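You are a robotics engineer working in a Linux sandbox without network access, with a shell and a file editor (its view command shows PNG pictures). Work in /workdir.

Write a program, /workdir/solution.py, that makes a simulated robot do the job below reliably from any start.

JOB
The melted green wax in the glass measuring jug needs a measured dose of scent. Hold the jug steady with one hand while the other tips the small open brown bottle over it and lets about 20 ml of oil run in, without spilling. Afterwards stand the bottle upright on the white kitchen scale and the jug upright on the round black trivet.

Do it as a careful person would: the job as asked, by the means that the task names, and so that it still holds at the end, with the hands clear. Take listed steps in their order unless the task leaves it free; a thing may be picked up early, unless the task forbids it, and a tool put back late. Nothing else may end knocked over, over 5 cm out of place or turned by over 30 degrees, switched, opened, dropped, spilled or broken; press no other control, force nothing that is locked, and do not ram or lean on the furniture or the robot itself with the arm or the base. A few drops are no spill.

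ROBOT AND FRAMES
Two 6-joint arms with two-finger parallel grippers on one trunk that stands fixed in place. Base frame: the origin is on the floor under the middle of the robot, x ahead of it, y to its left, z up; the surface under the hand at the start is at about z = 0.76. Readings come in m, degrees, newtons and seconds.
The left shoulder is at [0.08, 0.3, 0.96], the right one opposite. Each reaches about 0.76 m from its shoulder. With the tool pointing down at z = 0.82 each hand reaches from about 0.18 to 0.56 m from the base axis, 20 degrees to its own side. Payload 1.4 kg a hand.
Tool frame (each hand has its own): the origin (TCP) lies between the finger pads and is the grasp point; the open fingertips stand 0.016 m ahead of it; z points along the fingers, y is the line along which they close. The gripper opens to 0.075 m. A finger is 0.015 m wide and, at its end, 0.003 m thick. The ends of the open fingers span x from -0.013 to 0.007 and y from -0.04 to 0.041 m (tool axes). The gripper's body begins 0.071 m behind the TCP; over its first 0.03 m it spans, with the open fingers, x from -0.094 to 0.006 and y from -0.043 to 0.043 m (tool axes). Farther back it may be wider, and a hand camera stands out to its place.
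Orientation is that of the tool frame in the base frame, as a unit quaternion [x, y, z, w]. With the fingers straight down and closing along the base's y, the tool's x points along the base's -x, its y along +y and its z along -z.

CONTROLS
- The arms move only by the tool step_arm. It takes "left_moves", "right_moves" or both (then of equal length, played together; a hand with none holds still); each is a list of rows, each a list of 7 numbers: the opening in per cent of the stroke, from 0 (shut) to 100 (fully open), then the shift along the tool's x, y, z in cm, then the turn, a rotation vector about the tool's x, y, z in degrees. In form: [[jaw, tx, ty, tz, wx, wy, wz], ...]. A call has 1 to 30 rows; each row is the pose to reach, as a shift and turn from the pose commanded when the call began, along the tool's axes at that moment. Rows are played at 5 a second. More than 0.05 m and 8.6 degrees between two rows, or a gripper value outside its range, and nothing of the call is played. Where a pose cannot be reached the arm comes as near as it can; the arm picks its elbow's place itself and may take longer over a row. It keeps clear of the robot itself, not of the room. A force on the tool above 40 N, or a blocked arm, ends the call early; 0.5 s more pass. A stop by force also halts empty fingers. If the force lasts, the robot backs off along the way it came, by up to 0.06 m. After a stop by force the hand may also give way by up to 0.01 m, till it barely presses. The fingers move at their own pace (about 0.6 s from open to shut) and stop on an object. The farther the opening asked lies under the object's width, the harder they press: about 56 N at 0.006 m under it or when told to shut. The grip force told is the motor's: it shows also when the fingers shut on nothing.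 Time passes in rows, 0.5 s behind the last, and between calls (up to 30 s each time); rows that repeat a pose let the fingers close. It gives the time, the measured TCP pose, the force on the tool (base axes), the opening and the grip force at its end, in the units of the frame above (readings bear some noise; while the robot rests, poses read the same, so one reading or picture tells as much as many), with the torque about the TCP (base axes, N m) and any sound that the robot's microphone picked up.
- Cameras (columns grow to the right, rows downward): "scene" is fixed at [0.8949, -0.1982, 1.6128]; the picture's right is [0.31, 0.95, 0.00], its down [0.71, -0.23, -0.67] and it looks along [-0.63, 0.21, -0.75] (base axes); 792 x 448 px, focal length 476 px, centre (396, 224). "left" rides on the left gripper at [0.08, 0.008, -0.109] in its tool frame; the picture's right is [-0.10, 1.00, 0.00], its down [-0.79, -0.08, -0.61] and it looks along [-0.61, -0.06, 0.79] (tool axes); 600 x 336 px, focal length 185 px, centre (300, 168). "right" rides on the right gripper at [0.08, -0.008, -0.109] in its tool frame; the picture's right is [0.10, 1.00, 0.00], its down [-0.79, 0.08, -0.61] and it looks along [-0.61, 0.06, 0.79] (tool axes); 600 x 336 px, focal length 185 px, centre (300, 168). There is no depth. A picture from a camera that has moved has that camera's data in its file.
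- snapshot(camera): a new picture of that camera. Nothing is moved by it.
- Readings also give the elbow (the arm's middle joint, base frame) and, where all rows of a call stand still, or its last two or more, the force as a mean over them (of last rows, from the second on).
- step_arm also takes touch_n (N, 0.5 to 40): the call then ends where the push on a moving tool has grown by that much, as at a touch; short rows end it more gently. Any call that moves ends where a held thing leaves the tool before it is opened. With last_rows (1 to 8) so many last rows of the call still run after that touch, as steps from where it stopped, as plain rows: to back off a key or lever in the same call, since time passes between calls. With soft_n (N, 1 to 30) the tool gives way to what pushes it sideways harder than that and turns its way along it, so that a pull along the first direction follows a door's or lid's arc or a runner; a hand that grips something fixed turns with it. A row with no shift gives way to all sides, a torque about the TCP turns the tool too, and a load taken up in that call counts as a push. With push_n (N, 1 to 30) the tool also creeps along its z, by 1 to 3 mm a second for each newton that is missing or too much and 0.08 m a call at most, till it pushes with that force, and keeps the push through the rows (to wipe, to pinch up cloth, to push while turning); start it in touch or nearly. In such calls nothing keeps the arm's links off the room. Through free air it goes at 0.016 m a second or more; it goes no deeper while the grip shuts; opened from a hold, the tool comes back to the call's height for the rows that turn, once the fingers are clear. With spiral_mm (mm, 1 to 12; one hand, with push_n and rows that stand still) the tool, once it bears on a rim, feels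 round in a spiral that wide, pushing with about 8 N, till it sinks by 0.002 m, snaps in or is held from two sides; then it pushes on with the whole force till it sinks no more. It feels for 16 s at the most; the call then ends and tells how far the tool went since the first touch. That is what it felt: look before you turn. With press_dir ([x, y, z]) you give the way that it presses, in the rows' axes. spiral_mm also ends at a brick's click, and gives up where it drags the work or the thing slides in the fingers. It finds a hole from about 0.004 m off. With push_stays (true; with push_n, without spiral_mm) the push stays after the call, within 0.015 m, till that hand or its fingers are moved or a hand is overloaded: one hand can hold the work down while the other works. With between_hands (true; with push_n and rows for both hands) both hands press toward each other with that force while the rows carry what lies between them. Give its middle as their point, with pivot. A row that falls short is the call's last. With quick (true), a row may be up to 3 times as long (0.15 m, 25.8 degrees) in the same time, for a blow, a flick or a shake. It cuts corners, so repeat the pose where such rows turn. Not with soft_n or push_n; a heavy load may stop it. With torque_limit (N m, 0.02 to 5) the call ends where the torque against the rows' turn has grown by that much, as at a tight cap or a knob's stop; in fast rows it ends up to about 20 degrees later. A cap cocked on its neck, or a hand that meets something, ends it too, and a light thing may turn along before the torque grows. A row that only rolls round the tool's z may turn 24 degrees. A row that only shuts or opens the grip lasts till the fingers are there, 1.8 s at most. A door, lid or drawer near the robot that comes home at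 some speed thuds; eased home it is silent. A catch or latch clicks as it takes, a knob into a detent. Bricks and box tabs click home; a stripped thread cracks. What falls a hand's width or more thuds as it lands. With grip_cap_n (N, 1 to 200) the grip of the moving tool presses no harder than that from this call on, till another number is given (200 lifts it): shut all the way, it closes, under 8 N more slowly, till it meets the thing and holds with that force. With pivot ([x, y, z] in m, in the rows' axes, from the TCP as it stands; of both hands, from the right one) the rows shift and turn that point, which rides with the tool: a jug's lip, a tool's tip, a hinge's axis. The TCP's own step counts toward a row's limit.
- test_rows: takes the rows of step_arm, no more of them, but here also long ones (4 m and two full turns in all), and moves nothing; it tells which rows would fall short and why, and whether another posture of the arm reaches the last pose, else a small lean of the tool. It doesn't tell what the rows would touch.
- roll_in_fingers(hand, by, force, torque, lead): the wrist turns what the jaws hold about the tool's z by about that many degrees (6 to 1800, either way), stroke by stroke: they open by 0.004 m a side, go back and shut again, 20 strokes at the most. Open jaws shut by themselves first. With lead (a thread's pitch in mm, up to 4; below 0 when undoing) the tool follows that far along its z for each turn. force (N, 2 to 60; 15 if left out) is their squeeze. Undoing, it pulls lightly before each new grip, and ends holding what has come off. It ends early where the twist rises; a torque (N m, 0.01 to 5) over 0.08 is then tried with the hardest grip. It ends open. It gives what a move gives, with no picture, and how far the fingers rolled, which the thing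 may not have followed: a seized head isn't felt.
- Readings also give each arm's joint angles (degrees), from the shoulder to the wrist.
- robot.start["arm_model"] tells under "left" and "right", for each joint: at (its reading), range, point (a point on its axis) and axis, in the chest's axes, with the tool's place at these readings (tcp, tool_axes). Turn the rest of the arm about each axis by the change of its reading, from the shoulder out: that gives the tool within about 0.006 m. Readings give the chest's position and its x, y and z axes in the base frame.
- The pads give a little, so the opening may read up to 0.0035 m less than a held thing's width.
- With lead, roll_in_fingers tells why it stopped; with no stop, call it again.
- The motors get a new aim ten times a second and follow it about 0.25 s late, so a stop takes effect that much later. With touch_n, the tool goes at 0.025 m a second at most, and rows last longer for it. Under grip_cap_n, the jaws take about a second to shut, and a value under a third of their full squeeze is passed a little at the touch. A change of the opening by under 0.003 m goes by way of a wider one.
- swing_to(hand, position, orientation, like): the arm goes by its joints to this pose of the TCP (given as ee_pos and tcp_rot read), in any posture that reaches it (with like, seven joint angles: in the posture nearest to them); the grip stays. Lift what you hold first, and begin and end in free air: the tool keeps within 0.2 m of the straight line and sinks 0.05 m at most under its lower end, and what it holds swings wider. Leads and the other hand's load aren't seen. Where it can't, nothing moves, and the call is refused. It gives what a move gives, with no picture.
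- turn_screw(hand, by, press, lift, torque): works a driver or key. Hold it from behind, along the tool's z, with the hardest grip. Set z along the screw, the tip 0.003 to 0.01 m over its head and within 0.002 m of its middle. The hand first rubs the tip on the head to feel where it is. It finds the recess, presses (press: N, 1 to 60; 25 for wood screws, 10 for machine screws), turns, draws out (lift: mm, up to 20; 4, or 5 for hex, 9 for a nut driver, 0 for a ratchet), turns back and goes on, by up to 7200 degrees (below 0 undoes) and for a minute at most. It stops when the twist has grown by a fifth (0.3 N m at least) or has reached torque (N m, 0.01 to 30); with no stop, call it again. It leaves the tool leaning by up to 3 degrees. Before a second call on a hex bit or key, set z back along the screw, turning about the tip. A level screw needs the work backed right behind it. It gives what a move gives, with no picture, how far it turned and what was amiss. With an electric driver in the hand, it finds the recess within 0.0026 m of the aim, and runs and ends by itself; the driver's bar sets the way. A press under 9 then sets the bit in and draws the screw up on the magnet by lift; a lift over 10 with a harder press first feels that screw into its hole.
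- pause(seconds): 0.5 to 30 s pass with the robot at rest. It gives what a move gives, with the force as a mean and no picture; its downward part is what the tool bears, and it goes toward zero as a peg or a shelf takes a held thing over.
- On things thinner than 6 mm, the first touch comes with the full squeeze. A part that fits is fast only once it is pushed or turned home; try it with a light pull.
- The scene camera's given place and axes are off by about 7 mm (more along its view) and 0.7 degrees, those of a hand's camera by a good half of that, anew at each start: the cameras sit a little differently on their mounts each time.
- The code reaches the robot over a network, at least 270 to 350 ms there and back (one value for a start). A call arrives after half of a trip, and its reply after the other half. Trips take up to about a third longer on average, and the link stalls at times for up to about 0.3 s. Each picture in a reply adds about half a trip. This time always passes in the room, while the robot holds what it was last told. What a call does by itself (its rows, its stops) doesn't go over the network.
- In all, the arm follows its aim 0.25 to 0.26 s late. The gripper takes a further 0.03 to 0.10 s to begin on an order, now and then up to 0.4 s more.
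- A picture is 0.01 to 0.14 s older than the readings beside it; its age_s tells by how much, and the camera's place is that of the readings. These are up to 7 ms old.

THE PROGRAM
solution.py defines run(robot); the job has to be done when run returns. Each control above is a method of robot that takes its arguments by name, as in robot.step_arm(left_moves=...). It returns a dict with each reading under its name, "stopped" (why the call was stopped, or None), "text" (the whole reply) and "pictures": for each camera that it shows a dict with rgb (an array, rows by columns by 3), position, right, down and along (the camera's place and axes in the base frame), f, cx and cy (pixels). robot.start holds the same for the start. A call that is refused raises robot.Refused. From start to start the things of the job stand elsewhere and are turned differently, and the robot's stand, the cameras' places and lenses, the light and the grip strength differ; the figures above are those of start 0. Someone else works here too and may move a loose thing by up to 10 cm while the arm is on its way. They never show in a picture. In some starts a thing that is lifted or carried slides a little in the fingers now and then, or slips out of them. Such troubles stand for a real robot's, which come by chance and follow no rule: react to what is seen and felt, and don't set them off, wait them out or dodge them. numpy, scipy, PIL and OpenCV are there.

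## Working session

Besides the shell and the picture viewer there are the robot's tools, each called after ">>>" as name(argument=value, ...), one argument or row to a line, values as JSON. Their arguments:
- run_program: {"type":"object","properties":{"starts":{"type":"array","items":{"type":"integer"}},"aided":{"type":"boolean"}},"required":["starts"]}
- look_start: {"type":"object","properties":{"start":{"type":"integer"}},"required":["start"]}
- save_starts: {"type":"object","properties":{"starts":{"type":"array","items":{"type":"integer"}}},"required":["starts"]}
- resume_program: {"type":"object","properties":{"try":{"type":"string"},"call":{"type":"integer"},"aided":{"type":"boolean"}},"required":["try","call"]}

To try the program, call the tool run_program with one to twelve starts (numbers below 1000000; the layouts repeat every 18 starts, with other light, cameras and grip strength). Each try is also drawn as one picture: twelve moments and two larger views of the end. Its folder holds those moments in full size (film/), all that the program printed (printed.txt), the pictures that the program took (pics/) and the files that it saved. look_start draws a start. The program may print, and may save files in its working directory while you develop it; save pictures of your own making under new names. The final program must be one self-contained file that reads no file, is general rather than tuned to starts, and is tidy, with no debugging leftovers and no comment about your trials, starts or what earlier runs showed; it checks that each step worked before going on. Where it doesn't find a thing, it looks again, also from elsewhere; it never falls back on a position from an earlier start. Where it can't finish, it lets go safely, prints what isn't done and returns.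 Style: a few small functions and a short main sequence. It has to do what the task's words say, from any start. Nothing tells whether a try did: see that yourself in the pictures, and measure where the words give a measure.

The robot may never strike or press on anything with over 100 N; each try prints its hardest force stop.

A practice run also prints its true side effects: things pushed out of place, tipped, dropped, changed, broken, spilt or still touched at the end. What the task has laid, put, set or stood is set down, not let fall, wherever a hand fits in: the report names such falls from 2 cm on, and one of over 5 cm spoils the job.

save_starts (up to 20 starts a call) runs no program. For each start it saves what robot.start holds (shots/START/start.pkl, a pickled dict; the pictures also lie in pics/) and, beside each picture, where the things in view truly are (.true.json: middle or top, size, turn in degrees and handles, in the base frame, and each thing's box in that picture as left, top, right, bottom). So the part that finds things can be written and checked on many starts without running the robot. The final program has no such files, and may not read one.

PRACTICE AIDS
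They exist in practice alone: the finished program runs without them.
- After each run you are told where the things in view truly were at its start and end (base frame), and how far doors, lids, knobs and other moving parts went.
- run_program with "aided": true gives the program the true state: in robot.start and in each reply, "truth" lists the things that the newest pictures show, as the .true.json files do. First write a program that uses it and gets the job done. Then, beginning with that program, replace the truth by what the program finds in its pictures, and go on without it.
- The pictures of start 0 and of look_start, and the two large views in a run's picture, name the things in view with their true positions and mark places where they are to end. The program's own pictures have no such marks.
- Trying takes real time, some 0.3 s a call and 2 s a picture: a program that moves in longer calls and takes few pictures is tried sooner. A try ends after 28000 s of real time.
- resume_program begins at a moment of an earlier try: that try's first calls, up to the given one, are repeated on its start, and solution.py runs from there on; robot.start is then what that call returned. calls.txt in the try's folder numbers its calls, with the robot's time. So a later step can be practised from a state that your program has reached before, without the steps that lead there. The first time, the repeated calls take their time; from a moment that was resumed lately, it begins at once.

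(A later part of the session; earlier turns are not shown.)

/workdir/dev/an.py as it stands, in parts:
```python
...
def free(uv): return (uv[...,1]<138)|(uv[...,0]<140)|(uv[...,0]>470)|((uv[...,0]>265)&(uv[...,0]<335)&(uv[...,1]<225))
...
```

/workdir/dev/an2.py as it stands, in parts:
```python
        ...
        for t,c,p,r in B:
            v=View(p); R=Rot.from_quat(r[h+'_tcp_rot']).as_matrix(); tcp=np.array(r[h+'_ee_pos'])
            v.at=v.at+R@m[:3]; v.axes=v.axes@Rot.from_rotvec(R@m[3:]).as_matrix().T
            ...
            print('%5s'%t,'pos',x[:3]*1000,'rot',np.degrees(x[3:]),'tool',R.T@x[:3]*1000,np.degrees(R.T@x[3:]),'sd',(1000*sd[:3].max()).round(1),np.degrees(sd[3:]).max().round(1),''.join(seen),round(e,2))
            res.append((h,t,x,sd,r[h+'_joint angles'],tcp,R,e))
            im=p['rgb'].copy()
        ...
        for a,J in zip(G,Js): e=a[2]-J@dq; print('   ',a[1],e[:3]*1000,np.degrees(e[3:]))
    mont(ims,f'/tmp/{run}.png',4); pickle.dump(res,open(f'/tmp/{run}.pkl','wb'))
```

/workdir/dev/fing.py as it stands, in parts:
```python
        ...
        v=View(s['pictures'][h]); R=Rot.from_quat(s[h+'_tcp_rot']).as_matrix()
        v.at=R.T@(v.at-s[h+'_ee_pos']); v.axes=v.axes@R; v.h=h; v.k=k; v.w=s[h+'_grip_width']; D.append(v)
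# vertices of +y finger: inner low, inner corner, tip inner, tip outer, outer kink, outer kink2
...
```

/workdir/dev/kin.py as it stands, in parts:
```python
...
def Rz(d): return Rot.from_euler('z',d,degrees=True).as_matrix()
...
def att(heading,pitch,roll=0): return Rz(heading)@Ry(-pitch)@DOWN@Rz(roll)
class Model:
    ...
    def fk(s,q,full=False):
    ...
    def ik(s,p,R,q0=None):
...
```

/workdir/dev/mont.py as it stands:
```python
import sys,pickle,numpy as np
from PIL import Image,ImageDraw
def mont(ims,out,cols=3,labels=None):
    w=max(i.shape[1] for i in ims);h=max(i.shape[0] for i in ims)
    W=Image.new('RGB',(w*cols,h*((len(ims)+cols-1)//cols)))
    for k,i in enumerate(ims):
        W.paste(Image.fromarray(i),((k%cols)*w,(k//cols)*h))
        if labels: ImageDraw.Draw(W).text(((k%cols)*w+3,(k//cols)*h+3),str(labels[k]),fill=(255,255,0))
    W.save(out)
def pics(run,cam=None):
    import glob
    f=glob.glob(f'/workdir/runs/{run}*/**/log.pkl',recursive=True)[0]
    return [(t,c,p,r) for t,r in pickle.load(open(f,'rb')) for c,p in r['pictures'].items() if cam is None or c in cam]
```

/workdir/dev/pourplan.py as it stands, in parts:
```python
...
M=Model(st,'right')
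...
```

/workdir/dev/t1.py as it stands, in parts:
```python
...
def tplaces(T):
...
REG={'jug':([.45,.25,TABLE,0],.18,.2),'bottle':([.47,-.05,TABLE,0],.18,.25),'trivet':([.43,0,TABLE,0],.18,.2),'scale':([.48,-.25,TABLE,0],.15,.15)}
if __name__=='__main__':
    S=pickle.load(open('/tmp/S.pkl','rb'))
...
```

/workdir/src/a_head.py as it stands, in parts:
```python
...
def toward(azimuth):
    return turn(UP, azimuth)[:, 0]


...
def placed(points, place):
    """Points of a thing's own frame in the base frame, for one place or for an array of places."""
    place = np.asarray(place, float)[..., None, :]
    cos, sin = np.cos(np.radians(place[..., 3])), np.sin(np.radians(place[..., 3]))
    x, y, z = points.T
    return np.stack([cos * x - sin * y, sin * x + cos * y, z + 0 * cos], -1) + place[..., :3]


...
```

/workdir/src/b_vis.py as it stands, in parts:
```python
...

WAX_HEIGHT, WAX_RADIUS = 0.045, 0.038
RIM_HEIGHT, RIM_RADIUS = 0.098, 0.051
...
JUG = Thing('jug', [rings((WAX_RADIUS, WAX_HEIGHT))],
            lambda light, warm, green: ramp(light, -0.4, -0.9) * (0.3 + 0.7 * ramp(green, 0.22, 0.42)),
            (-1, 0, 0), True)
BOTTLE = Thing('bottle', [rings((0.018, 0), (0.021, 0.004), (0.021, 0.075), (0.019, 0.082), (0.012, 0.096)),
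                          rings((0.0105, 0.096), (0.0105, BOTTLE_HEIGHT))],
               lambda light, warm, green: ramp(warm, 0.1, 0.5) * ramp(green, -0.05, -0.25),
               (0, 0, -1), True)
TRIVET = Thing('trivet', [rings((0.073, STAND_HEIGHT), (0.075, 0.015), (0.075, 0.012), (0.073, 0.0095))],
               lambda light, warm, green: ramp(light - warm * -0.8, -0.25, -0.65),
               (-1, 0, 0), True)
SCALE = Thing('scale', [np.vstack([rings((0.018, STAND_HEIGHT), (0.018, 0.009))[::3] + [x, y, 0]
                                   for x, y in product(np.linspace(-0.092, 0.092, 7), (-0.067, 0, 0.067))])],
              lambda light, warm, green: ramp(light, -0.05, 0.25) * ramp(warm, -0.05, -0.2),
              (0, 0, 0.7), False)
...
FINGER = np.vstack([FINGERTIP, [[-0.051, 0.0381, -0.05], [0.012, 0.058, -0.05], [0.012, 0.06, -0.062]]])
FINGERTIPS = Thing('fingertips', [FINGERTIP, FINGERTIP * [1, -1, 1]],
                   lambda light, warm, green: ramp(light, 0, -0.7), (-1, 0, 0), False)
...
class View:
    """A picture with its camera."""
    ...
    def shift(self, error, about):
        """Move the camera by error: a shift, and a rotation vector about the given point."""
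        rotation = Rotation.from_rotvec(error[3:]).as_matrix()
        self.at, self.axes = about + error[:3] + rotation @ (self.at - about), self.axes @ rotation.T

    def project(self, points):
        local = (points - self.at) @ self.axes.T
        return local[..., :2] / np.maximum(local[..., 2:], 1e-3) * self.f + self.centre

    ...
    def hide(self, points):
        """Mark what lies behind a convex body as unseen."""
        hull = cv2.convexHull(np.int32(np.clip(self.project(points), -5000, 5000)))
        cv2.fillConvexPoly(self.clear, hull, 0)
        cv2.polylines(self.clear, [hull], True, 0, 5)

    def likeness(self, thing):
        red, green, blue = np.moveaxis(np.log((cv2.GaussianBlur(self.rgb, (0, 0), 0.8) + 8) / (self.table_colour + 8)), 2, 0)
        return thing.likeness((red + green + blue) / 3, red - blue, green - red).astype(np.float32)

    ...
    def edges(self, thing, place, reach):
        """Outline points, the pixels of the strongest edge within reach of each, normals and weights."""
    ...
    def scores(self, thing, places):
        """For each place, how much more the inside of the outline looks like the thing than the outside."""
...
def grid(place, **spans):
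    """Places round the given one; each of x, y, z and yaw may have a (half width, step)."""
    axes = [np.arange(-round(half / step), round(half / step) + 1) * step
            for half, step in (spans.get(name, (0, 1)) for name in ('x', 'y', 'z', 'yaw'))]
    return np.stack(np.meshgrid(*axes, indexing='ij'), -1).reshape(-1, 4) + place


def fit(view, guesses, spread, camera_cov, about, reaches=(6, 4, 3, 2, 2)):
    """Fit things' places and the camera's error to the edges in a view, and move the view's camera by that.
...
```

```bash
cd /workdir; cat > dev/t2.py <<'E'
from t1 import *
from kin import Model
def handview(p,r,h,m=None):
    v=View(p); R=Rotation.from_quat(r[h+'_tcp_rot']).as_matrix(); tcp=np.array(r[h+'_ee_pos'])
    if m is not None:
        v.shift(np.r_[R@m[:3],R@m[3:]],v.at.copy())
        for s in(1,-1): v.hide((FINGER*[1,s,1]+[0,s*(r[h+'_grip_width']-.075)/2,0])@R.T+tcp)
        v.clear[222:]=0
    return v,tcp,R
def mount(B,h):
    t,c,p,r=B[0]; v,tcp,R=handview(p,r,h)
    v.rgb=np.max([b[2]['rgb'] for b in B],0).astype(np.float32)
    v.at=R.T@(v.at-tcp); v.axes=v.axes@R
    G=grid([0,0,0,0],x=(.012,.001),y=(.008,.001),z=(.014,.001)); G=G[np.linalg.norm(G[:,:3]@v.axes.T/[.008,.008,.018],axis=1)<1.001]
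    s=v.scores(FINGERTIPS,G); best=G[s.argmax()]
    pl,sh,e,C=fit(v,[(FINGERTIPS,best)],np.array([.004,.004,.004,0]),np.eye(6)*1e-10,v.at.copy(),(3,2,2))
    return np.r_[-pl[0,:3],0,0,0],s.max(),sh,best
if __name__=='__main__':
  for run in sys.argv[1:]:
    A=pics(run,['left','right']); ims=[]; res=[]
    for h in('left','right'):
        B=[a for a in A if a[1]==h]; t0=time.time(); m,s,sh,best=mount(B[:2],h); m2=mount(B,h)[0]
        print(run,h,'mount',m[:3]*1000,m2[:3]*1000,-best[:3]*1000,round(s,2),sh,round(time.time()-t0,1)); m=m2
        T=tplaces([t for a in A for t in a[3]['truth']]); M=Model(A[0][3],h); x=np.zeros(6); G=[];Js=[]
        for t,c,p,r in B[1:]:
            v,tcp,R=handview(p,r,h,m); v.shift(x,tcp); gs=[]
            for th in (TRIVET,SCALE,BOTTLE,JUG):
                Gr=grid(T[th.name],x=(.06,.004),y=(.06,.004)); s=v.scores(th,Gr)
                if s.max()>.3 and (th is not JUG or (v.at-T['jug'][:3])[2]>np.linalg.norm((v.at-T['jug'][:3])[:2])): gs.append((th,Gr[s.argmax()]))
            if not gs: print(t,'none'); continue
            C=np.diag(np.r_[[.012]*3,[.04]*3]**2)
            pl,sh,e,Cp=fit(v,gs,np.array([.02,.02,0,6]),C,tcp,(8,5,3,2))
            # rigid alignment to the truth, then refit with known places
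            a=pl[:,:2]; b=np.array([T[th.name][:2] for th,_ in gs]); ang=0
            if len(gs)>1:
                da,db=a-a.mean(0),b-b.mean(0); ang=np.arctan2((da[:,0]*db[:,1]-da[:,1]*db[:,0]).sum(),(da*db).sum())
            e2=np.r_[b.mean(0)-a.mean(0),0,0,0,ang]; v.shift(e2,np.r_[a.mean(0),0])
            pl2,sh2,e3,C3=fit(v,[(th,T[th.name]) for th,_ in gs],np.array([0,0,0,0]),C,tcp,(3,2,2))
            v0,_,_=handview(p,r,h,m); Q=v.axes.T@v0.axes; xt=np.r_[v.at-tcp-Q@(v0.at-tcp),Rotation.from_matrix(Q).as_rotvec()]
            sd=np.sqrt(np.diag(C3)); free=x+e
            print('%4s'%t,'pos',(xt[:3]*1000).round(1),'rot',np.degrees(xt[3:]).round(1),'| free z %.1f'%(free[2]*1000),np.degrees(free[3:5]).round(1),'sd %.1f %.1f'%(1000*sd[:3].max(),np.degrees(sd[3:].max())),' '.join('%s%.2f'%(th.name[0],s) for (th,_),s in zip(gs,sh2)))
            if sd[3:].max()<.015:
                x=xt; P,Q,pt,ax=M.fk(np.array(r[h+'_joint angles'])[[0,1,3,4,5,6]],True); res.append((run,h,t,xt,C3,np.vstack([np.cross(ax,P-pt).T,ax.T]),r,R))
            im=p['rgb'].copy()
            for th,_ in gs:
                P,u,n,w=v.edges(th,T[th.name],2)
                for q in v.project(placed(P,T[th.name]))[w>0]: cv2.circle(im,tuple(np.round(q).astype(int).tolist()),0,(0,255,255),-1)
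            ims.append(im[:200])
    mont(ims,f'/tmp/{run}.png',4); pickle.dump(res,open(f'/tmp/{run}.pkl','wb'))
E
cd dev; time (python t2.py 008_start9 007_start9 > /tmp/o1 & python t2.py 008_start15 007_start15 > /tmp/o2; wait); cat /tmp/o1 /tmp/o2
```

```text
008_start9 left mount [ 5.71 -1.92 -2.85] [ 5.62 -1.95 -2.48] [ 4. -2.  4.] 0.58 [np.float64(0.6692913385826772)] 0.8
  L0 pos [-0.6 -5.7 -3.8] rot [ 0.  -3.3  0.7] | free z -6.3 [-1.3 -3. ] sd 1.3 0.3 t1.00 s0.40 b0.38 j0.39
  L1 pos [ 0.2 -5.1 -3.7] rot [ 0.1 -3.2  0.7] | free z -6.2 [-1.3 -3. ] sd 1.4 0.4 t1.00 s0.41 b0.35 j0.37
  L2 pos [-4.5 -8.2 -1.3] rot [ 0.1 -3.4  1.3] | free z -2.0 [-1.1 -2.8] sd 1.0 0.2 t0.77 s0.40 b0.58
  L3 pos [-3.7 -8.3 -2.3] rot [-0.1 -3.1  0.9] | free z -2.6 [-1.  -2.9] sd 0.8 0.2 t0.82 s0.53 b0.42 j0.28
  L4 pos [-3.6 -7.4 -2.7] rot [-0.2 -3.3  0.7] | free z -2.5 [-1.  -2.8] sd 0.8 0.2 t0.85 s0.51 b0.53 j0.38
  L5 pos [-3.1 -6.9 -3.8] rot [-0.  -3.4  0.5] | free z -3.3 [-0.9 -2.9] sd 0.8 0.2 t1.00 s0.50 b0.42 j0.39
  L6 pos [-3.1  3.1 -6.2] rot [ 0.2 -2.2  0.6] | free z -6.4 [ 0.2 -2.6] sd 6.4 2.3 t0.91
  L7 pos [-10.   -3.5  -2.7] rot [ 2.4 -4.   1.5] | free z -3.5 [ 0.9 -2.8] sd 2.0 0.5 t0.87 s0.42 b0.30
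  L8 pos [-4.8 -1.5 -3.3] rot [ 2.3 -2.4  1.1] | free z -5.8 [ 1.6 -2.7] sd 3.1 0.8 t0.98 b0.56
008_start9 right mount [ 7.   -2.33 -1.25] [ 6.94 -2.32 -1.21] [ 5. -2.  6.] 0.62 [np.float64(0.6904761904761905)] 1.2
  R0 pos [-4.4 12.  -0.8] rot [ 2.  -5.7 -0.3] | free z -0.4 [ 2.  -5.5] sd 0.6 0.2 t1.00 s0.87 b0.50
  R1 pos [-5.4 14.3  3.9] rot [ 2.7 -5.  -0. ] | free z 4.0 [ 2.6 -5.2] sd 0.8 0.2 t0.98 s0.53
  R2 pos [-7.4 12.6 11.4] rot [ 3.  -5.   0.2] | free z 11.4 [ 3.  -5.1] sd 1.1 0.2 t0.55 s0.36 b0.66
  R3 pos [-10.3   9.9  17.2] rot [ 3.2 -4.8  0.4] | free z 17.0 [ 3.3 -5.1] sd 0.7 0.2 t0.51 s0.35 b0.80
  R4 pos [-12.9   9.1  20. ] rot [ 3.3 -4.7  0.5] | free z 19.5 [ 3.4 -5. ] sd 0.6 0.2 t0.56 s0.30 b0.81
  R5 pos [-9.6  6.8 16.8] rot [ 2.4 -5.5  0.3] | free z 17.0 [ 2.5 -5.6] sd 0.8 0.2 t0.90 b0.83
  R6 pos [-6.8 10.2 11.3] rot [ 2.5 -5.6 -0. ] | free z 11.7 [ 2.5 -5.4] sd 1.0 0.2 t0.95 s0.23 b0.81
  R7 pos [-7.2 13.2  4.7] rot [ 2.7 -5.7 -0.3] | free z 5.3 [ 2.6 -5.4] sd 1.0 0.2 t0.99 s0.36 b0.83
  P0 pos [-22.5  -3.7  13.9] rot [ 2.7 -6.6 -0.3] | free z 13.2 [ 2.7 -6.5] sd 6.7 1.9 b0.56
 P30 pos [-15.7  11.4  13.6] rot [ 3.6 -5.3 -0.3] | free z 13.6 [ 3.5 -5.1] sd 1.5 0.4 t0.62 b0.84
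 P60 pos [-18.   15.2  10. ] rot [ 4.2 -3.9  0.4] | free z 9.8 [ 4.  -3.6] sd 1.4 0.4 t0.98 b0.84
 P80 pos [-22.1  12.6   4.1] rot [ 4.9 -3.8  0.5] | free z 6.6 [ 4.1 -3. ] sd 1.2 0.3 t0.71 s0.39 b0.81
 P95 pos [-19.5   8.7   2.4] rot [ 5.  -2.7  1.1] | free z 3.5 [ 4.6 -2. ] sd 2.6 0.6 t0.53 b0.82
007_start9 left mount [ 5.76 -1.95 -3.  ] [ 5.69 -1.97 -2.92] [ 4. -2.  3.] 0.59 [np.float64(0.6850393700787402)] 1.3
  L0 pos [ 2.1 -1.7 -1.2] rot [ 0.5 -2.6  0.9] | free z -11.2 [-1.3 -2.3] sd 0.7 0.1 t0.97 s0.63 b0.40 j0.36
  L1 pos [ 0.8 -3.4 -2.1] rot [ 0.4 -2.2  1.2] | free z -8.4 [-1.1 -3.1] sd 0.9 0.2 t0.90 s0.30 b0.34 j0.36
  L2 pos [  5.  -10.3  -0.1] rot [ 3.2 -1.3  3.5] | free z -9.1 [ 2.  -0.2] sd 1.9 0.7 b0.49 j0.42
  L3 pos [ -6.8  -4.7 -13.2] rot [ 3.1 -0.8  3.6] | free z -12.6 [ 3.3 -0.8] sd 4.5 2.1 j0.64
  L4 pos [-0.3  2.  -6.7] rot [ 1.1 -1.6  0.3] | free z -7.8 [ 1.  -1.9] sd 3.1 0.9 t0.99 b0.36
007_start9 right mount [ 7.01 -2.34 -1.21] [ 6.96 -2.34 -1.3 ] [ 4. -2.  7.] 0.64 [np.float64(0.6904761904761905)] 1.1
  R0 pos [-5.9 13.   5. ] rot [ 2.2 -5.8 -0.2] | free z 5.9 [ 2.1 -5.6] sd 0.8 0.2 t0.97 s0.69 b0.52
  R1 pos [ 8.4 29.8 53.1] rot [ 4.6 -6.8  1.4] | free z 25.2 [ 3.9 -4.7] sd 4.4 2.2 b0.60
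  R2 pos [-34.8  48.1   0.7] rot [ 2.7 -5.7 -0.1] | free z 0.6 [ 2.9 -6. ] sd 8.6 2.2 t0.03
  R3 pos [-20.2  11.    5.2] rot [ 4.8 -3.7  0.7] | free z 5.2 [ 4.4 -3.5] sd 1.1 0.3 t0.64 s0.29 b0.84
  R4 pos [-15.5  -5.7   1.9] rot [ 5.6 -7.9  0.6] | free z 6.5 [ 5.  -7.5] sd 8.0 1.7 b0.79
008_start15 left mount [-5.39  3.54  4.47] [-5.44  3.51  4.6 ] [-7.  4.  6.] 0.55 [np.float64(0.6834532374100719)] 0.8
  L0 pos [-2.8  3.9 -2.6] rot [-1.   2.7  4.4] | free z -5.4 [-2.2  2.9] sd 1.1 0.3 t0.99 s0.32 b0.69 j0.40
  L1 pos [-0.7  4.6 -2.2] rot [-0.9  3.   4.4] | free z -4.1 [-2.2  3.2] sd 1.5 0.4 t1.00 s0.40 j0.37
  L2 pos [-6.7  6.5 -4.7] rot [-0.4  3.   4.1] | free z -5.3 [-1.6  3.6] sd 0.8 0.2 t0.95 s0.39 b0.52
  L3 pos [-0.8  3.6 -1.1] rot [-0.6  3.5  3.9] | free z -1.6 [-1.8  3.5] sd 1.2 0.3 t1.00 s0.44 b0.61 j0.34
  L4 pos [ 0.8 12.2 -3. ] rot [-0.9  3.   4.4] | free z -4.0 [-0.5  3.4] sd 1.6 0.4 t0.96 b0.80
  L5 pos [ 1.1  9.7 -1.4] rot [-1.5  3.9  3.9] | free z -1.2 [-1.6  3.8] sd 1.5 0.4 t0.87 b0.79
  L6 pos [ 1.3 11.  -0.6] rot [-2.4  3.9  3.4] | free z -1.1 [-2.7  4.2] sd 1.9 0.5 t0.84 b0.76
  L7 pos [ 0.8 14.6 -2.8] rot [-3.2  4.1  3. ] | free z -3.0 [-3.8  3.4] sd 1.9 0.5 t0.86 b0.75
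  L8 pos [2.5 7.7 0.7] rot [-2.7  3.1  3.9] | free z 0.1 [-2.7  3.4] sd 1.6 0.5 t0.95 b0.81
008_start15 right mount [ 0.   -0.47 -0.77] [-0.04 -0.45 -0.65] [-2. -0.  9.] 0.59 [np.float64(0.6846153846153846)] 1.1
  R0 pos [ 1.4 -2.8 -0.8] rot [-3.   1.9  0. ] | free z -0.6 [-3.   1.9] sd 0.7 0.2 t1.00 s0.86 b0.85
  R1 pos [-1.2 -5.5 -3.8] rot [-3.6  1.7 -0.3] | free z -3.2 [-3.7  1.9] sd 0.6 0.2 t1.00 s0.78 b0.87
  R2 pos [ 0.8 -7.  -7.1] rot [-3.4  2.  -0.5] | free z -6.7 [-3.5  1.9] sd 0.8 0.2 t0.97 s0.47 b0.99
  R3 pos [ 2.3 -8.1 -9.9] rot [-3.2  2.  -0.7] | free z -9.4 [-3.3  2. ] sd 0.5 0.1 t0.92 s0.41 b0.99
  R4 pos [  3.5  -8.6 -11.8] rot [-3.2  1.8 -0.7] | free z -11.5 [-3.2  1.4] sd 0.5 0.1 t0.87 s0.39 b0.98
  R5 pos [-0.8 -4.3 -9.9] rot [-2.6  2.3 -0.6] | free z -9.2 [-2.6  2.5] sd 1.0 0.2 t0.93 s0.17 b0.85
  R6 pos [-1.6 -5.5 -6.4] rot [-3.   2.1 -0.6] | free z -5.8 [-3.1  2.2] sd 0.9 0.2 t0.95 s0.33 b0.79
  R7 pos [-2.3 -5.3 -3.9] rot [-3.3  1.6 -0.4] | free z -3.5 [-3.3  1.7] sd 1.1 0.3 t0.92 s0.47 b0.70
  P0 pos [ -1.3  -8.6 -13. ] rot [-2.   2.6 -0.4] | free z -12.8 [-2.1  2.4] sd 5.5 2.2 t0.40
 P30 pos [  0.9  -8.7 -11.7] rot [-3.6  2.  -0.3] | free z -11.7 [-3.6  2. ] sd 2.9 2.1 t0.97
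 P60 pos [ 4.  -9.  -9.4] rot [-3.9  1.4 -0.1] | free z -11.4 [-3.5  1.6] sd 2.0 0.5 t0.81 b0.86
 P80 pos [  0.2  -8.5 -10.8] rot [-3.7 -0.6 -0.2] | free z -9.4 [-4.3  0. ] sd 1.1 0.3 t0.59 s0.40 b0.80
 P95 pos [ 2.3 -8.9 -7.6] rot [-3.7 -0.5  0.4] | free z -5.8 [-3.4 -1.6] sd 3.5 0.9 t0.23 b0.84
007_start15 left mount [-5.32  3.51  4.51] [-5.45  3.5   4.31] [-7.  4.  7.] 0.54 [np.float64(0.6834532374100719)] 0.8
  L0 pos [-1.1  1.1 -3.2] rot [-2.9  2.6  3.7] | free z -12.5 [-4.5  2.8] sd 0.7 0.1 t0.74 s0.59 b0.85 j0.44
  L1 pos [-1.3 -2.2 -4.3] rot [-3.   2.2  4. ] | free z -13.3 [-4.6  1.5] sd 0.7 0.1 t0.89 s0.42 b0.49 j0.36
  L2 pos [  5.9   3.7 -11.1] rot [-3.3  1.6  3.9] | free z -11.0 [-3.2  1.7] sd 3.1 2.3 j0.70
  L3 pos [ 9.   1.9 -6.7] rot [-3.9  0.8  3.9] | free z -5.9 [-3.6  1.2] sd 4.4 2.2 j0.58
  L4 pos [3.2 9.9 0.2] rot [-2.7  3.4  4. ] | free z -0.8 [-2.8  4. ] sd 1.2 0.4 t0.95 b0.78
007_start15 right mount [ 0.01 -0.46 -0.9 ] [ 0.02 -0.47 -0.79] [-3. -0.  7.] 0.57 [np.float64(0.676923076923077)] 1.1
  R0 pos [-2.7 -2.9 -2.8] rot [-3.   2.2 -0.3] | free z -2.6 [-3.   2.3] sd 0.7 0.2 t0.97 s0.88 b0.93
  R1 pos [ 0.3 -5.6 -6.1] rot [-3.1  2.5 -0.4] | free z -5.7 [-3.   2.3] sd 1.1 0.3 t0.53 s0.21 b0.94
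  R2 pos [  2.3  -4.8 -11.5] rot [-2.6  2.9 -0.9] | free z -11.9 [-2.5  2.5] sd 0.6 0.2 t0.19 s0.13 b0.93
  R3 pos [ -0.3  -9.1 -12. ] rot [-3.4 -0.7 -0.1] | free z -11.1 [-4.   0.2] sd 1.1 0.3 t0.56 s0.33 b0.68
  R4 pos [-54.7  21.4  -8.4] rot [ -1.1   3.8 -25.8] | free z -9.5 [-1.8  3.1] sd 2.7 1.4 s0.02 b0.92
real	1m1.278s
user	1m56.500s
sys	0m0.979s
```

```bash
cd /workdir/dev; cat > t3.py <<'E'
from t2 import *
np.set_printoptions(precision=1,suppress=True,linewidth=200)
for st in (9,15):
  for h in('left','right'):
    G=[a for r in ('008','007') for a in pickle.load(open(f'/tmp/{r}_start{st}.pkl','rb')) if a[1]==h]
    for const in (0,1):
        A=[];b=[]
        for a in G:
            W=np.linalg.inv(np.linalg.cholesky(a[4]+np.diag([.001]*3+[.003]*3)**2)); H=np.hstack([a[5],np.eye(6)[:,:3]*const]); A.append(W@H); b.append(W@a[3])
        A.append(np.diag(1/np.r_[[.07]*6,[.03]*3])); b.append(np.zeros(9))
        z=np.linalg.lstsq(np.vstack(A),np.concatenate(b),rcond=None)[0]
        E=np.array([a[3]-np.hstack([a[5],np.eye(6)[:,:3]*const])@z for a in G])
        print(st,h,len(G),'dq',np.degrees(z[:6]),'t',z[6:]*1000,'rms',E[:,:3].std(0)*1000,np.degrees(E[:,3:].std(0)),'max',np.abs(E[:,:3]).max(0)*1000)
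# wax size
D=[]
for run in ('008_start9','008_start15','007_start9','007_start15'):
    A=pics(run,['left','right']); T=tplaces([t for a in A for t in a[3]['truth']])
    for h in ('left',):
        B=[a for a in A if a[1]==h]; m=mount(B,h)[0]; X={a[2]:a[3] for a in pickle.load(open(f'/tmp/{run}.pkl','rb')) if a[1]==h}
        for t,c,p,r in B:
            if t not in X: continue
            v,tcp,R=handview(p,r,h,m); v.shift(X[t],tcp)
            pl,sh,e,C=fit(v,[(th,T[th.name]) for th in(TRIVET,SCALE,BOTTLE)],np.zeros(4),np.diag(np.r_[[.012]*3,[.04]*3]**2),tcp,(2,2))
            if np.sqrt(C[3,3])>.008: continue
            P,u,n,w=v.edges(JUG,T['jug'],4)
            if (w>.5).sum()>12: D.append((run,t,v,T['jug'],P[w>.5],u[w>.5],n[w>.5]))
def res(x,d): 
    P=d[4]*[x[0]/WAX_RADIUS,x[0]/WAX_RADIUS,x[1]/WAX_HEIGHT]; return ((d[2].project(placed(P,d[3]+np.r_[(x[2]-.0195)*-toward(d[3][3]),0]))-d[5])*d[6]).sum(1)
s=least_squares(lambda x:np.concatenate([res(x,d) for d in D]),[.038,.045,.0195],loss='soft_l1',f_scale=.3,x_scale=.001); print(s.x*1000)
print([(d[0][-2:],d[1],len(d[4]),round(float(np.median(res(s.x,d))),1)) for d in D])
E
python t3.py
```

```text
9 left 11 dq [ 1.  -1.9  3.2 -3.6  1.7  1.8] t [0. 0. 0.] rms [2.6 1.9 2.1] [0.8 0.8 0.8] max [6.6 5.7 3.7]
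9 left 11 dq [ 1.1  0.3  0.9 -3.7  1.9  1.8] t [-9.7  4.5  4.7] rms [2.4 2.2 1. ] [0.8 0.8 0.8] max [6.9 8.1 2.2]
9 right 14 dq [ 2.2 -4.8  5.3 -6.1  0.5  1.8] t [0. 0. 0.] rms [2.5 3.8 5.9] [0.5 0.5 0.3] max [8.8 7.1 9.5]
9 right 14 dq [ 0.  -0.1  1.1 -6.7 -0.2 -0.1] t [-27.1   0.4   5.5] rms [2.1 1.2 3. ] [0.2 0.2 0.4] max [5.1 2.5 6.3]
15 left 12 dq [-1.7  0.6 -0.1  1.4 -2.3  2.7] t [0. 0. 0.] rms [2.6 3.7 1.1] [0.5 0.3 0.2] max [5.9 8.2 2.4]
15 left 12 dq [-0.5  0.1  0.7  1.  -2.3  3.9] t [ 6.7  7.4 -0.1] rms [1.4 3.  0.9] [0.6 0.4 0.1] max [3.2 6.7 2.1]
15 right 14 dq [-0.1  1.9 -1.4  2.7  1.7 -0.4] t [0. 0. 0.] rms [1.8 2.7 3.4] [0.2 0.5 0.3] max [5.1 4.8 6.2]
15 right 14 dq [ 0.4 -0.   1.   2.4  1.8 -0. ] t [10.7  3.   0.7] rms [2.2 1.  2.9] [0.1 0.5 0.3] max [4.6 1.8 7.4]
[39.8 43.9 20.7]
[('t9', 'L0', 33, 0.2), ('t9', 'L1', 32, 0.3), ('t9', 'L3', 36, -0.4), ('t9', 'L4', 48, -0.4), ('t9', 'L5', 39, -0.2), ('15', 'L0', 45, 0.2), ('15', 'L1', 36, 0.4), ('15', 'L3', 32, 0.2), ('t9', 'L0', 30, 0.2), ('t9', 'L1', 58, 0.0), ('t9', 'L2', 51, -0.7), ('15', 'L0', 42, 0.1), ('15', 'L1', 65, -0.3)]
```

```bash
cd /workdir/dev
sed -i 's/WAX_HEIGHT, WAX_RADIUS = 0.045, 0.038/WAX_HEIGHT, WAX_RADIUS = 0.044, 0.040/' ../src/b_vis.py
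cat > t4.py <<'E'
from t2 import *
ims=[]
for run,tags in (('007_start9',('R0','R1','R2')),('007_start15',('R2',)),('003',('bot2','bot4'))):
    for t,c,p,r in pics(run,['right']):
        if t in tags:
            v=View(p); L=v.likeness(BOTTLE); print(t,v.table_colour)
            ims.append(np.vstack([p['rgb'][:230,150:450],np.uint8(np.dstack([L]*3)*255)[:230,150:450]]))
mont(ims,'/tmp/a.png',6)
E
python t4.py
```

```text
R0 [135. 115. 102.]
R1 [130. 111.  99.]
R2 [130. 115. 104.]
R2 [98. 88. 79.]
bot2 [82. 69. 62.]
bot4 [62. 56. 53.]
```

View /tmp/a.png

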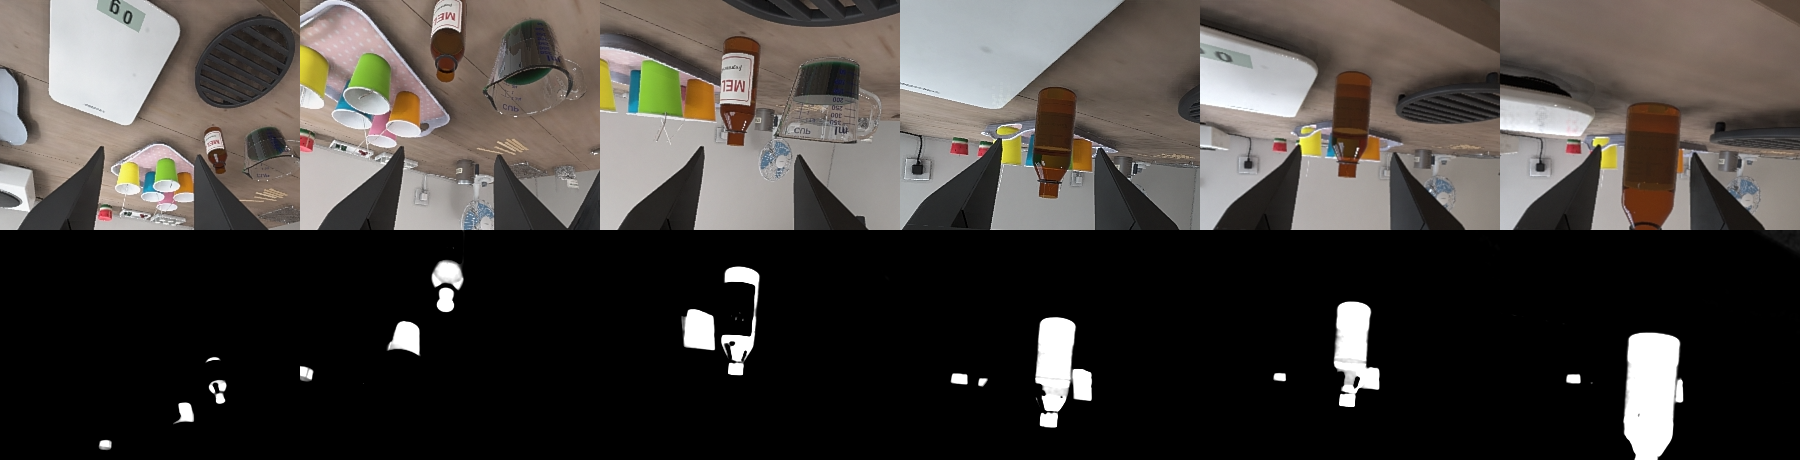

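```bash
cd /workdir/dev; cat > t5.py <<'E'
from kin import *
st=pickle.load(open('/workdir/shots/0/start.pkl','rb')); M=Model(st,'left')
def pose(J,az,flip,pitch,dz=0): return np.array([*J,0.76+.075+dz])+.079*Rz(az)[:,0],att(az+180*flip,pitch)
def ch(m): return ' ' if m<0 else '.' if m<4 else str(min(9,int(m/4)))
print(' '*24+''.join('%-6d'%a for a in range(-180,180,60)))
for J in [(.36,.14),(.38,.33),(.45,.25),(.55,.16),(.55,.34),(.45,.43)]:
    for flip,pitch in [(0,20),(0,0),(0,-20),(0,-30),(0,-38),(1,25),(1,38)]:
        print('%-12s %d %4d     '%(J,flip,pitch)+''.join(ch(min(M.ik(*pose(J,az,flip,pitch,dz))[1] for dz in(0,.07))) for az in range(-180,180,10)))
E
python t5.py; cat arr3.py | head -60
```

```text
                        -180  -120  -60   0     60    120   
(0.36, 0.14) 0   20        1367889999999999999987652        
(0.36, 0.14) 0    0       146666554333222333445566752       
(0.36, 0.14) 0  -20      .4676431.            12457752      
(0.36, 0.14) 0  -30      1587531               .246863      
(0.36, 0.14) 0  -38      269742.                136874.     
(0.36, 0.14) 1   25     8998752.                146899987777
(0.36, 0.14) 1   38     679952.                  14798654445
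(0.38, 0.33) 0   20           .357889999999999999988763.    
(0.38, 0.33) 0    0          .36766655444333344455666763.   
(0.38, 0.33) 0  -20         .36865421            12456763.  
(0.38, 0.33) 0  -30         1478642.              .2467851  
(0.38, 0.33) 0  -38         2597531                1357962  
(0.38, 0.33) 1   25     6667899753.                .35799876
(0.38, 0.33) 1   38     333468963.                  .3698653
(0.45, 0.25) 0   20          .355677888999999888776542      
(0.45, 0.25) 0    0         .35554321.        123445641     
(0.45, 0.25) 0  -20         257531               .24664.    
(0.45, 0.25) 0  -30         36742                 .36741    
(0.45, 0.25) 0  -38        .37741                  25852    
(0.45, 0.25) 1   25     999998753.                2467999999
(0.45, 0.25) 1   38     778999641                  258999876
(0.55, 0.16) 0   20                                         
(0.55, 0.16) 0    0         12.                    .21      
(0.55, 0.16) 0  -20        .34.                    142      
(0.55, 0.16) 0  -30        .35.                    153      
(0.55, 0.16) 0  -38        .45                     163      
(0.55, 0.16) 1   25     999863.                    .46899999
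(0.55, 0.16) 1   38     999984                     .59999999
(0.55, 0.34) 0   20             ...                ...      
(0.55, 0.34) 0    0           131                    231    
(0.55, 0.34) 0  -20          .352                    253.   
(0.55, 0.34) 0  -30          .362                    263.   
(0.55, 0.34) 0  -38          .461                    263.   
(0.55, 0.34) 1   25     999998742                    2479999
(0.55, 0.34) 1   38     999999951                    1599999
(0.45, 0.43) 0   20             145566778888888877766543.   
(0.45, 0.43) 0    0            1455432.           1234553.  
(0.45, 0.43) 0  -20           .36642                .24652  
(0.45, 0.43) 0  -30           .4763.                 14663  
(0.45, 0.43) 0  -38           14852                  .3673. 
(0.45, 0.43) 1   25     999999997542.               .2468999
(0.45, 0.43) 1   38     88789999852                  .369999
from arr2 import *
def need(Q,c=0.012):
    r=np.hypot(Q[:,0],Q[:,1]); m=r<0.056+c
    return (c-Q[m,2].min())*1000 if m.any() else 0
for aR,L in ((60,0.058),(55,0.066),(50,0.066),(45,0.07)):
    print(aR,L)
    for spin in (20,30,45,60,90):
        d=Rz(130)[:,0]; row=[]
        for th in (50,60,70,78,85,92):
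            p2,R2=pourpose(-0.008*d,130-spin,spin,th,aR,L)
            row.append(f'{th}:{need(HR@R2.T+p2):3.0f}/{need(bottle(aR,L)@R2.T+p2):3.0f}')
        print('  ',spin,'  '.join(row))
```

```bash
cd /workdir/dev; cat > t6.py <<'E'
from t5b import *
E
python - <<'E'
from t1 import *
from kin import Model,att,Rz
S=pickle.load(open('/tmp/S.pkl','rb'))
st=pickle.load(open('/workdir/shots/0/start.pkl','rb')); M=Model(st,'left')
def pose(J,az,flip,pitch,dz=0): return np.array([*J,0.76+.075+dz])+.079*Rz(az)[:,0],att(az+180*flip,pitch)
L={}
for k in range(18):
    o=tplaces(S[k][1].values()); L[k]=o; j=o['jug']
    print('%2d'%k,j[[0,1,3]].round(3),'B',o['bottle'][:2].round(3),'T',o['trivet'][:2].round(3),'S',o['scale'][:2],[int(min(M.ik(*pose(j[:2],j[3],f,p,dz))[1] for dz in (0,.06))) for f,p in [(0,27),(0,20),(0,10),(0,0),(0,-20),(0,-36),(1,25),(1,36)]])
pickle.dump(L,open('layouts.pkl','wb'))
E
rm t6.py; cat arr.py | head -50; cat arr2.py | head -30
```

```text
 0 [ 0.36  0.23 14.  ] B [0.46 0.04] T [ 0.33 -0.01] S [ 0.43 -0.25] [56, 47, 34, 20, -9, -99, -43, -46]
 1 [ 0.41  0.14 96.  ] B [ 0.46 -0.17] T [ 0.45 -0.03] S [ 0.53 -0.3 ] [0, 4, 10, 15, 23, 30, 35, 38]
 2 [  0.44   0.2  126.  ] B [ 0.54 -0.18] T [ 0.45 -0.03] S [ 0.48 -0.3 ] [-21, -17, -12, -7, 0, 4, 47, 45]
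 3 [  0.51   0.22 -68.  ] B [ 0.5  -0.17] T [ 0.46 -0.01] S [ 0.53 -0.3 ] [30, 20, -99, -99, -99, -99, -99, -99]
 4 [ 0.46  0.2  76.  ] B [ 0.54 -0.09] T [ 0.4  -0.03] S [ 0.48 -0.3 ] [24, 23, 21, 18, 10, 0, 10, 2]
 5 [ 0.45  0.31 93.  ] B [0.47 0.03] T [ 0.34 -0.06] S [ 0.43 -0.25] [27, 26, 25, 22, 15, 6, 12, 5]
 6 [  0.53   0.22 -89.  ] B [ 0.47 -0.16] T [ 0.46 -0.02] S [ 0.53 -0.3 ] [16, 12, 1, -99, -99, -99, -99, -99]
 7 [  0.48   0.25 116.  ] B [ 0.45 -0.17] T [0.43 0.01] S [ 0.48 -0.3 ] [-2, 1, 6, 11, 18, 24, 36, 40]
 8 [   0.53    0.23 -175.  ] B [ 0.56 -0.05] T [ 0.43 -0.  ] S [ 0.53 -0.25] [-48, -47, -45, -43, -41, -41, 54, 49]
 9 [  0.48   0.19 126.  ] B [0.53 0.08] T [0.38 0.01] S [ 0.48 -0.2 ] [-21, -18, -13, -9, -3, 0, 45, 55]
10 [ 0.4   0.24 38.  ] B [0.47 0.03] T [0.34 0.02] S [ 0.43 -0.25] [50, 42, 30, 19, -8, -99, -27, -32]
11 [ 0.46  0.19 99.  ] B [ 0.42 -0.11] T [0.46 0.02] S [ 0.48 -0.25] [7, 11, 16, 21, 29, 32, 30, 30]
12 [ 0.51  0.3  32.  ] B [0.54 0.01] T [ 0.38 -0.03] S [ 0.48 -0.25] [39, 25, -99, -99, -99, -99, -99, -99]
13 [ 0.47  0.18 -5.  ] B [ 0.52 -0.04] T [0.38 0.03] S [ 0.48 -0.2 ] [45, 31, -99, -99, -99, -99, -99, -99]
14 [ 0.41  0.25 -6.  ] B [ 0.45 -0.12] T [0.46 0.02] S [ 0.48 -0.25] [55, 44, 27, 8, -99, -99, -60, -99]
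15 [ 0.47  0.32 48.  ] B [ 0.53 -0.07] T [0.38 0.05] S [ 0.48 -0.2 ] [43, 33, 18, -4, -99, -99, -99, -99]
16 [  0.42   0.25 -51.  ] B [0.52 0.01] T [0.38 0.03] S [ 0.48 -0.25] [50, 41, 28, 14, -99, -99, -31, -99]
17 [  0.44   0.26 -42.  ] B [ 0.45 -0.11] T [0.52 0.07] S [ 0.53 -0.25] [49, 39, 24, 7, -99, -99, -36, -99]
from kin import *
from scipy.spatial import cKDTree
from pourplan import pourpose
np.set_printoptions(precision=3,suppress=True,linewidth=200)
st=pickle.load(open('/workdir/shots/0/start.pkl','rb'))
ML,MR=Model(st,'left'),Model(st,'right')
def box(x,y,z,s=0.008):
    return np.array(np.meshgrid(*[np.linspace(a,b,max(2,int((b-a)/s)+2)) for a,b in (x,y,z)])).reshape(3,-1).T
def cyl(c,r,z,n=20): return np.array([[c[0]+r*np.cos(t),c[1]+r*np.sin(t),h] for t in np.linspace(0,6.28,n) for h in np.arange(z[0],z[1]+1e-6,0.008)])
def hand(w,side):
    P=[box((-0.094,0.006),(-0.045,0.045),(-0.101,-0.071)),cyl((-0.043,0),0.033,(-0.17,-0.1)),box((-0.125,-0.01),(-0.033,0.033),(-0.23,-0.14),0.012),
       box((0.068,0.094),(side*0.008-0.012,side*0.008+0.012),(-0.128,-0.1)),box((-0.02,0.08),(0,0.001),(-0.13,-0.12))]
    for t in np.linspace(0,1,11):
        for s in(1,-1):
            b=box((-0.013-0.077*t**1.5,0.006),(w/2,w/2+0.003+0.022*t),(0.016-0.085*t,0.0161-0.085*t)); b[:,1]*=s; P.append(b)
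    return np.vstack(P)
def pinch(J,phi,a,beta=8,r=0.047,z=0.084):
    n=Rz(phi)[:,0]; R=Rz(phi-90)@Rx(-beta)@att(0,a)
    return J+r*n+[0,0,z],R
HL,HR=hand(0.004,1),hand(0.042,-1)
def bottle(a,L):
    B=np.vstack([cyl((0,0),0.021,(-0.113+L,-0.035+L)),cyl((0,0),0.012,(-0.035+L,L))]); return B@att(0,a)
JUG=np.vstack([cyl((0,0),0.055,(0.075,0.1),40),cyl((0,0),0.088,(0.04,0.085),60)])
if __name__=='__main__':
    trv=[(0.325,-0.012),(0.335,-0.059),(0.463,-0.02),(0.519,0.068),(0.383,0.05),(0.454,-0.027)]
    for aL in (10,15,20):
        print('aL',aL,[(phi,[int(ML.ik(*pinch(np.array([*t,0.80]),phi,aL))[1]) for t in trv]) for phi in (80,100,120,140)])
        print('  pick',[(phi,[int(ML.ik(*pinch(np.array([*t,0.78]),phi,aL))[1]) for t in [(0.379,0.232),(0.526,0.315),(0.532,0.2)]]) for phi in (50,70,90,130,170,190)])
    aL=15
    for aR in (60,):
      for phi in (90,110,130):
        p,R=pinch(np.zeros(3),phi,aL); T=cKDTree(HL@R.T+p); TJ=cKDTree(JUG)
        for spin in (30,45,60,75):
            row=[]
            for dd in range(110,200,15):
                d=Rz(dd)[:,0]; lip=np.array([0,0,0.099+0.03])-0.012*d
                cl=[];cj=[]
                for th in (70,92):
                    p2,R2=pourpose(lip,dd-spin,spin,th,aR); Q=np.vstack([HR,bottle(aR,0.058)])@R2.T+p2
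                    cl.append(T.query(Q)[0].min()); cj.append(TJ.query(Q)[0].min())
                m=min(MR.ik(*pourpose(lip+[*t,0.80],dd-spin,spin,th,aR))[1] for t in trv for th in (70,92))
                row.append(f'{dd}:{min(cl)*1000:3.0f}/{min(cj)*1000:2.0f}/{m:3.0f}')
            print(phi,spin,'  '.join(row))
from arr import *
HL=hand(0.012,1)
def ht(J,az,a,r=0.078,z=0.074):
    return J+r*Rz(az)[:,0]+[0,0,z],att(az,-a)
JUG=cyl((0,0),0.056,(0.06,0.1),60)
trv=[(0.325,-0.012),(0.335,-0.059),(0.463,-0.02),(0.519,0.068),(0.383,0.05),(0.454,-0.027)]
jugs=[(0.379,0.232),(0.413,0.14),(0.451,0.332),(0.526,0.315),(0.532,0.2)]
if __name__=='__main__':
  for a in (30,40):
    print('a',a)
    for az in (50,65,80,95,110,125):
        print('  ',az,[int(ML.ik(*ht(np.array([*t,0.76]),az,a))[1]) for t in jugs],[int(ML.ik(*ht(np.array([*t,0.80]),az,a))[1]) for t in trv])
  TJ=cKDTree(JUG)
  p,R=ht(np.zeros(3),75,40); T=cKDTree(HL@R.T+p)
  for aR,L in ((60,0.058),(50,0.066)):
    print(aR,L)
    for spin in (-75,-60,-45,-30,30,45,60,75):
        row=[]
        for dd in (range(110,200,15) if spin>0 else range(-40,50,15)):
            d=Rz(dd)[:,0]; lip=np.array([0,0,0.099+0.04])-0.012*d
            cl=[];cj=[]
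            for th in (70,92):
                p2,R2=pourpose(lip,dd-spin,spin,th,aR,L); Q=np.vstack([HR,bottle(aR,L)])@R2.T+p2
                cl.append(T.query(Q)[0].min()); cj.append(TJ.query(Q)[0].min())
            m=min(MR.ik(*pourpose(lip+[*t,0.80],dd-spin,spin,th,aR,L))[1] for t in trv for th in (70,92))
            row.append(f'{dd:4d}:{min(cl)*1000:3.0f}/{min(cj)*1000:2.0f}/{m:3.0f}')
        print(f'{spin:4d}','  '.join(row))
```

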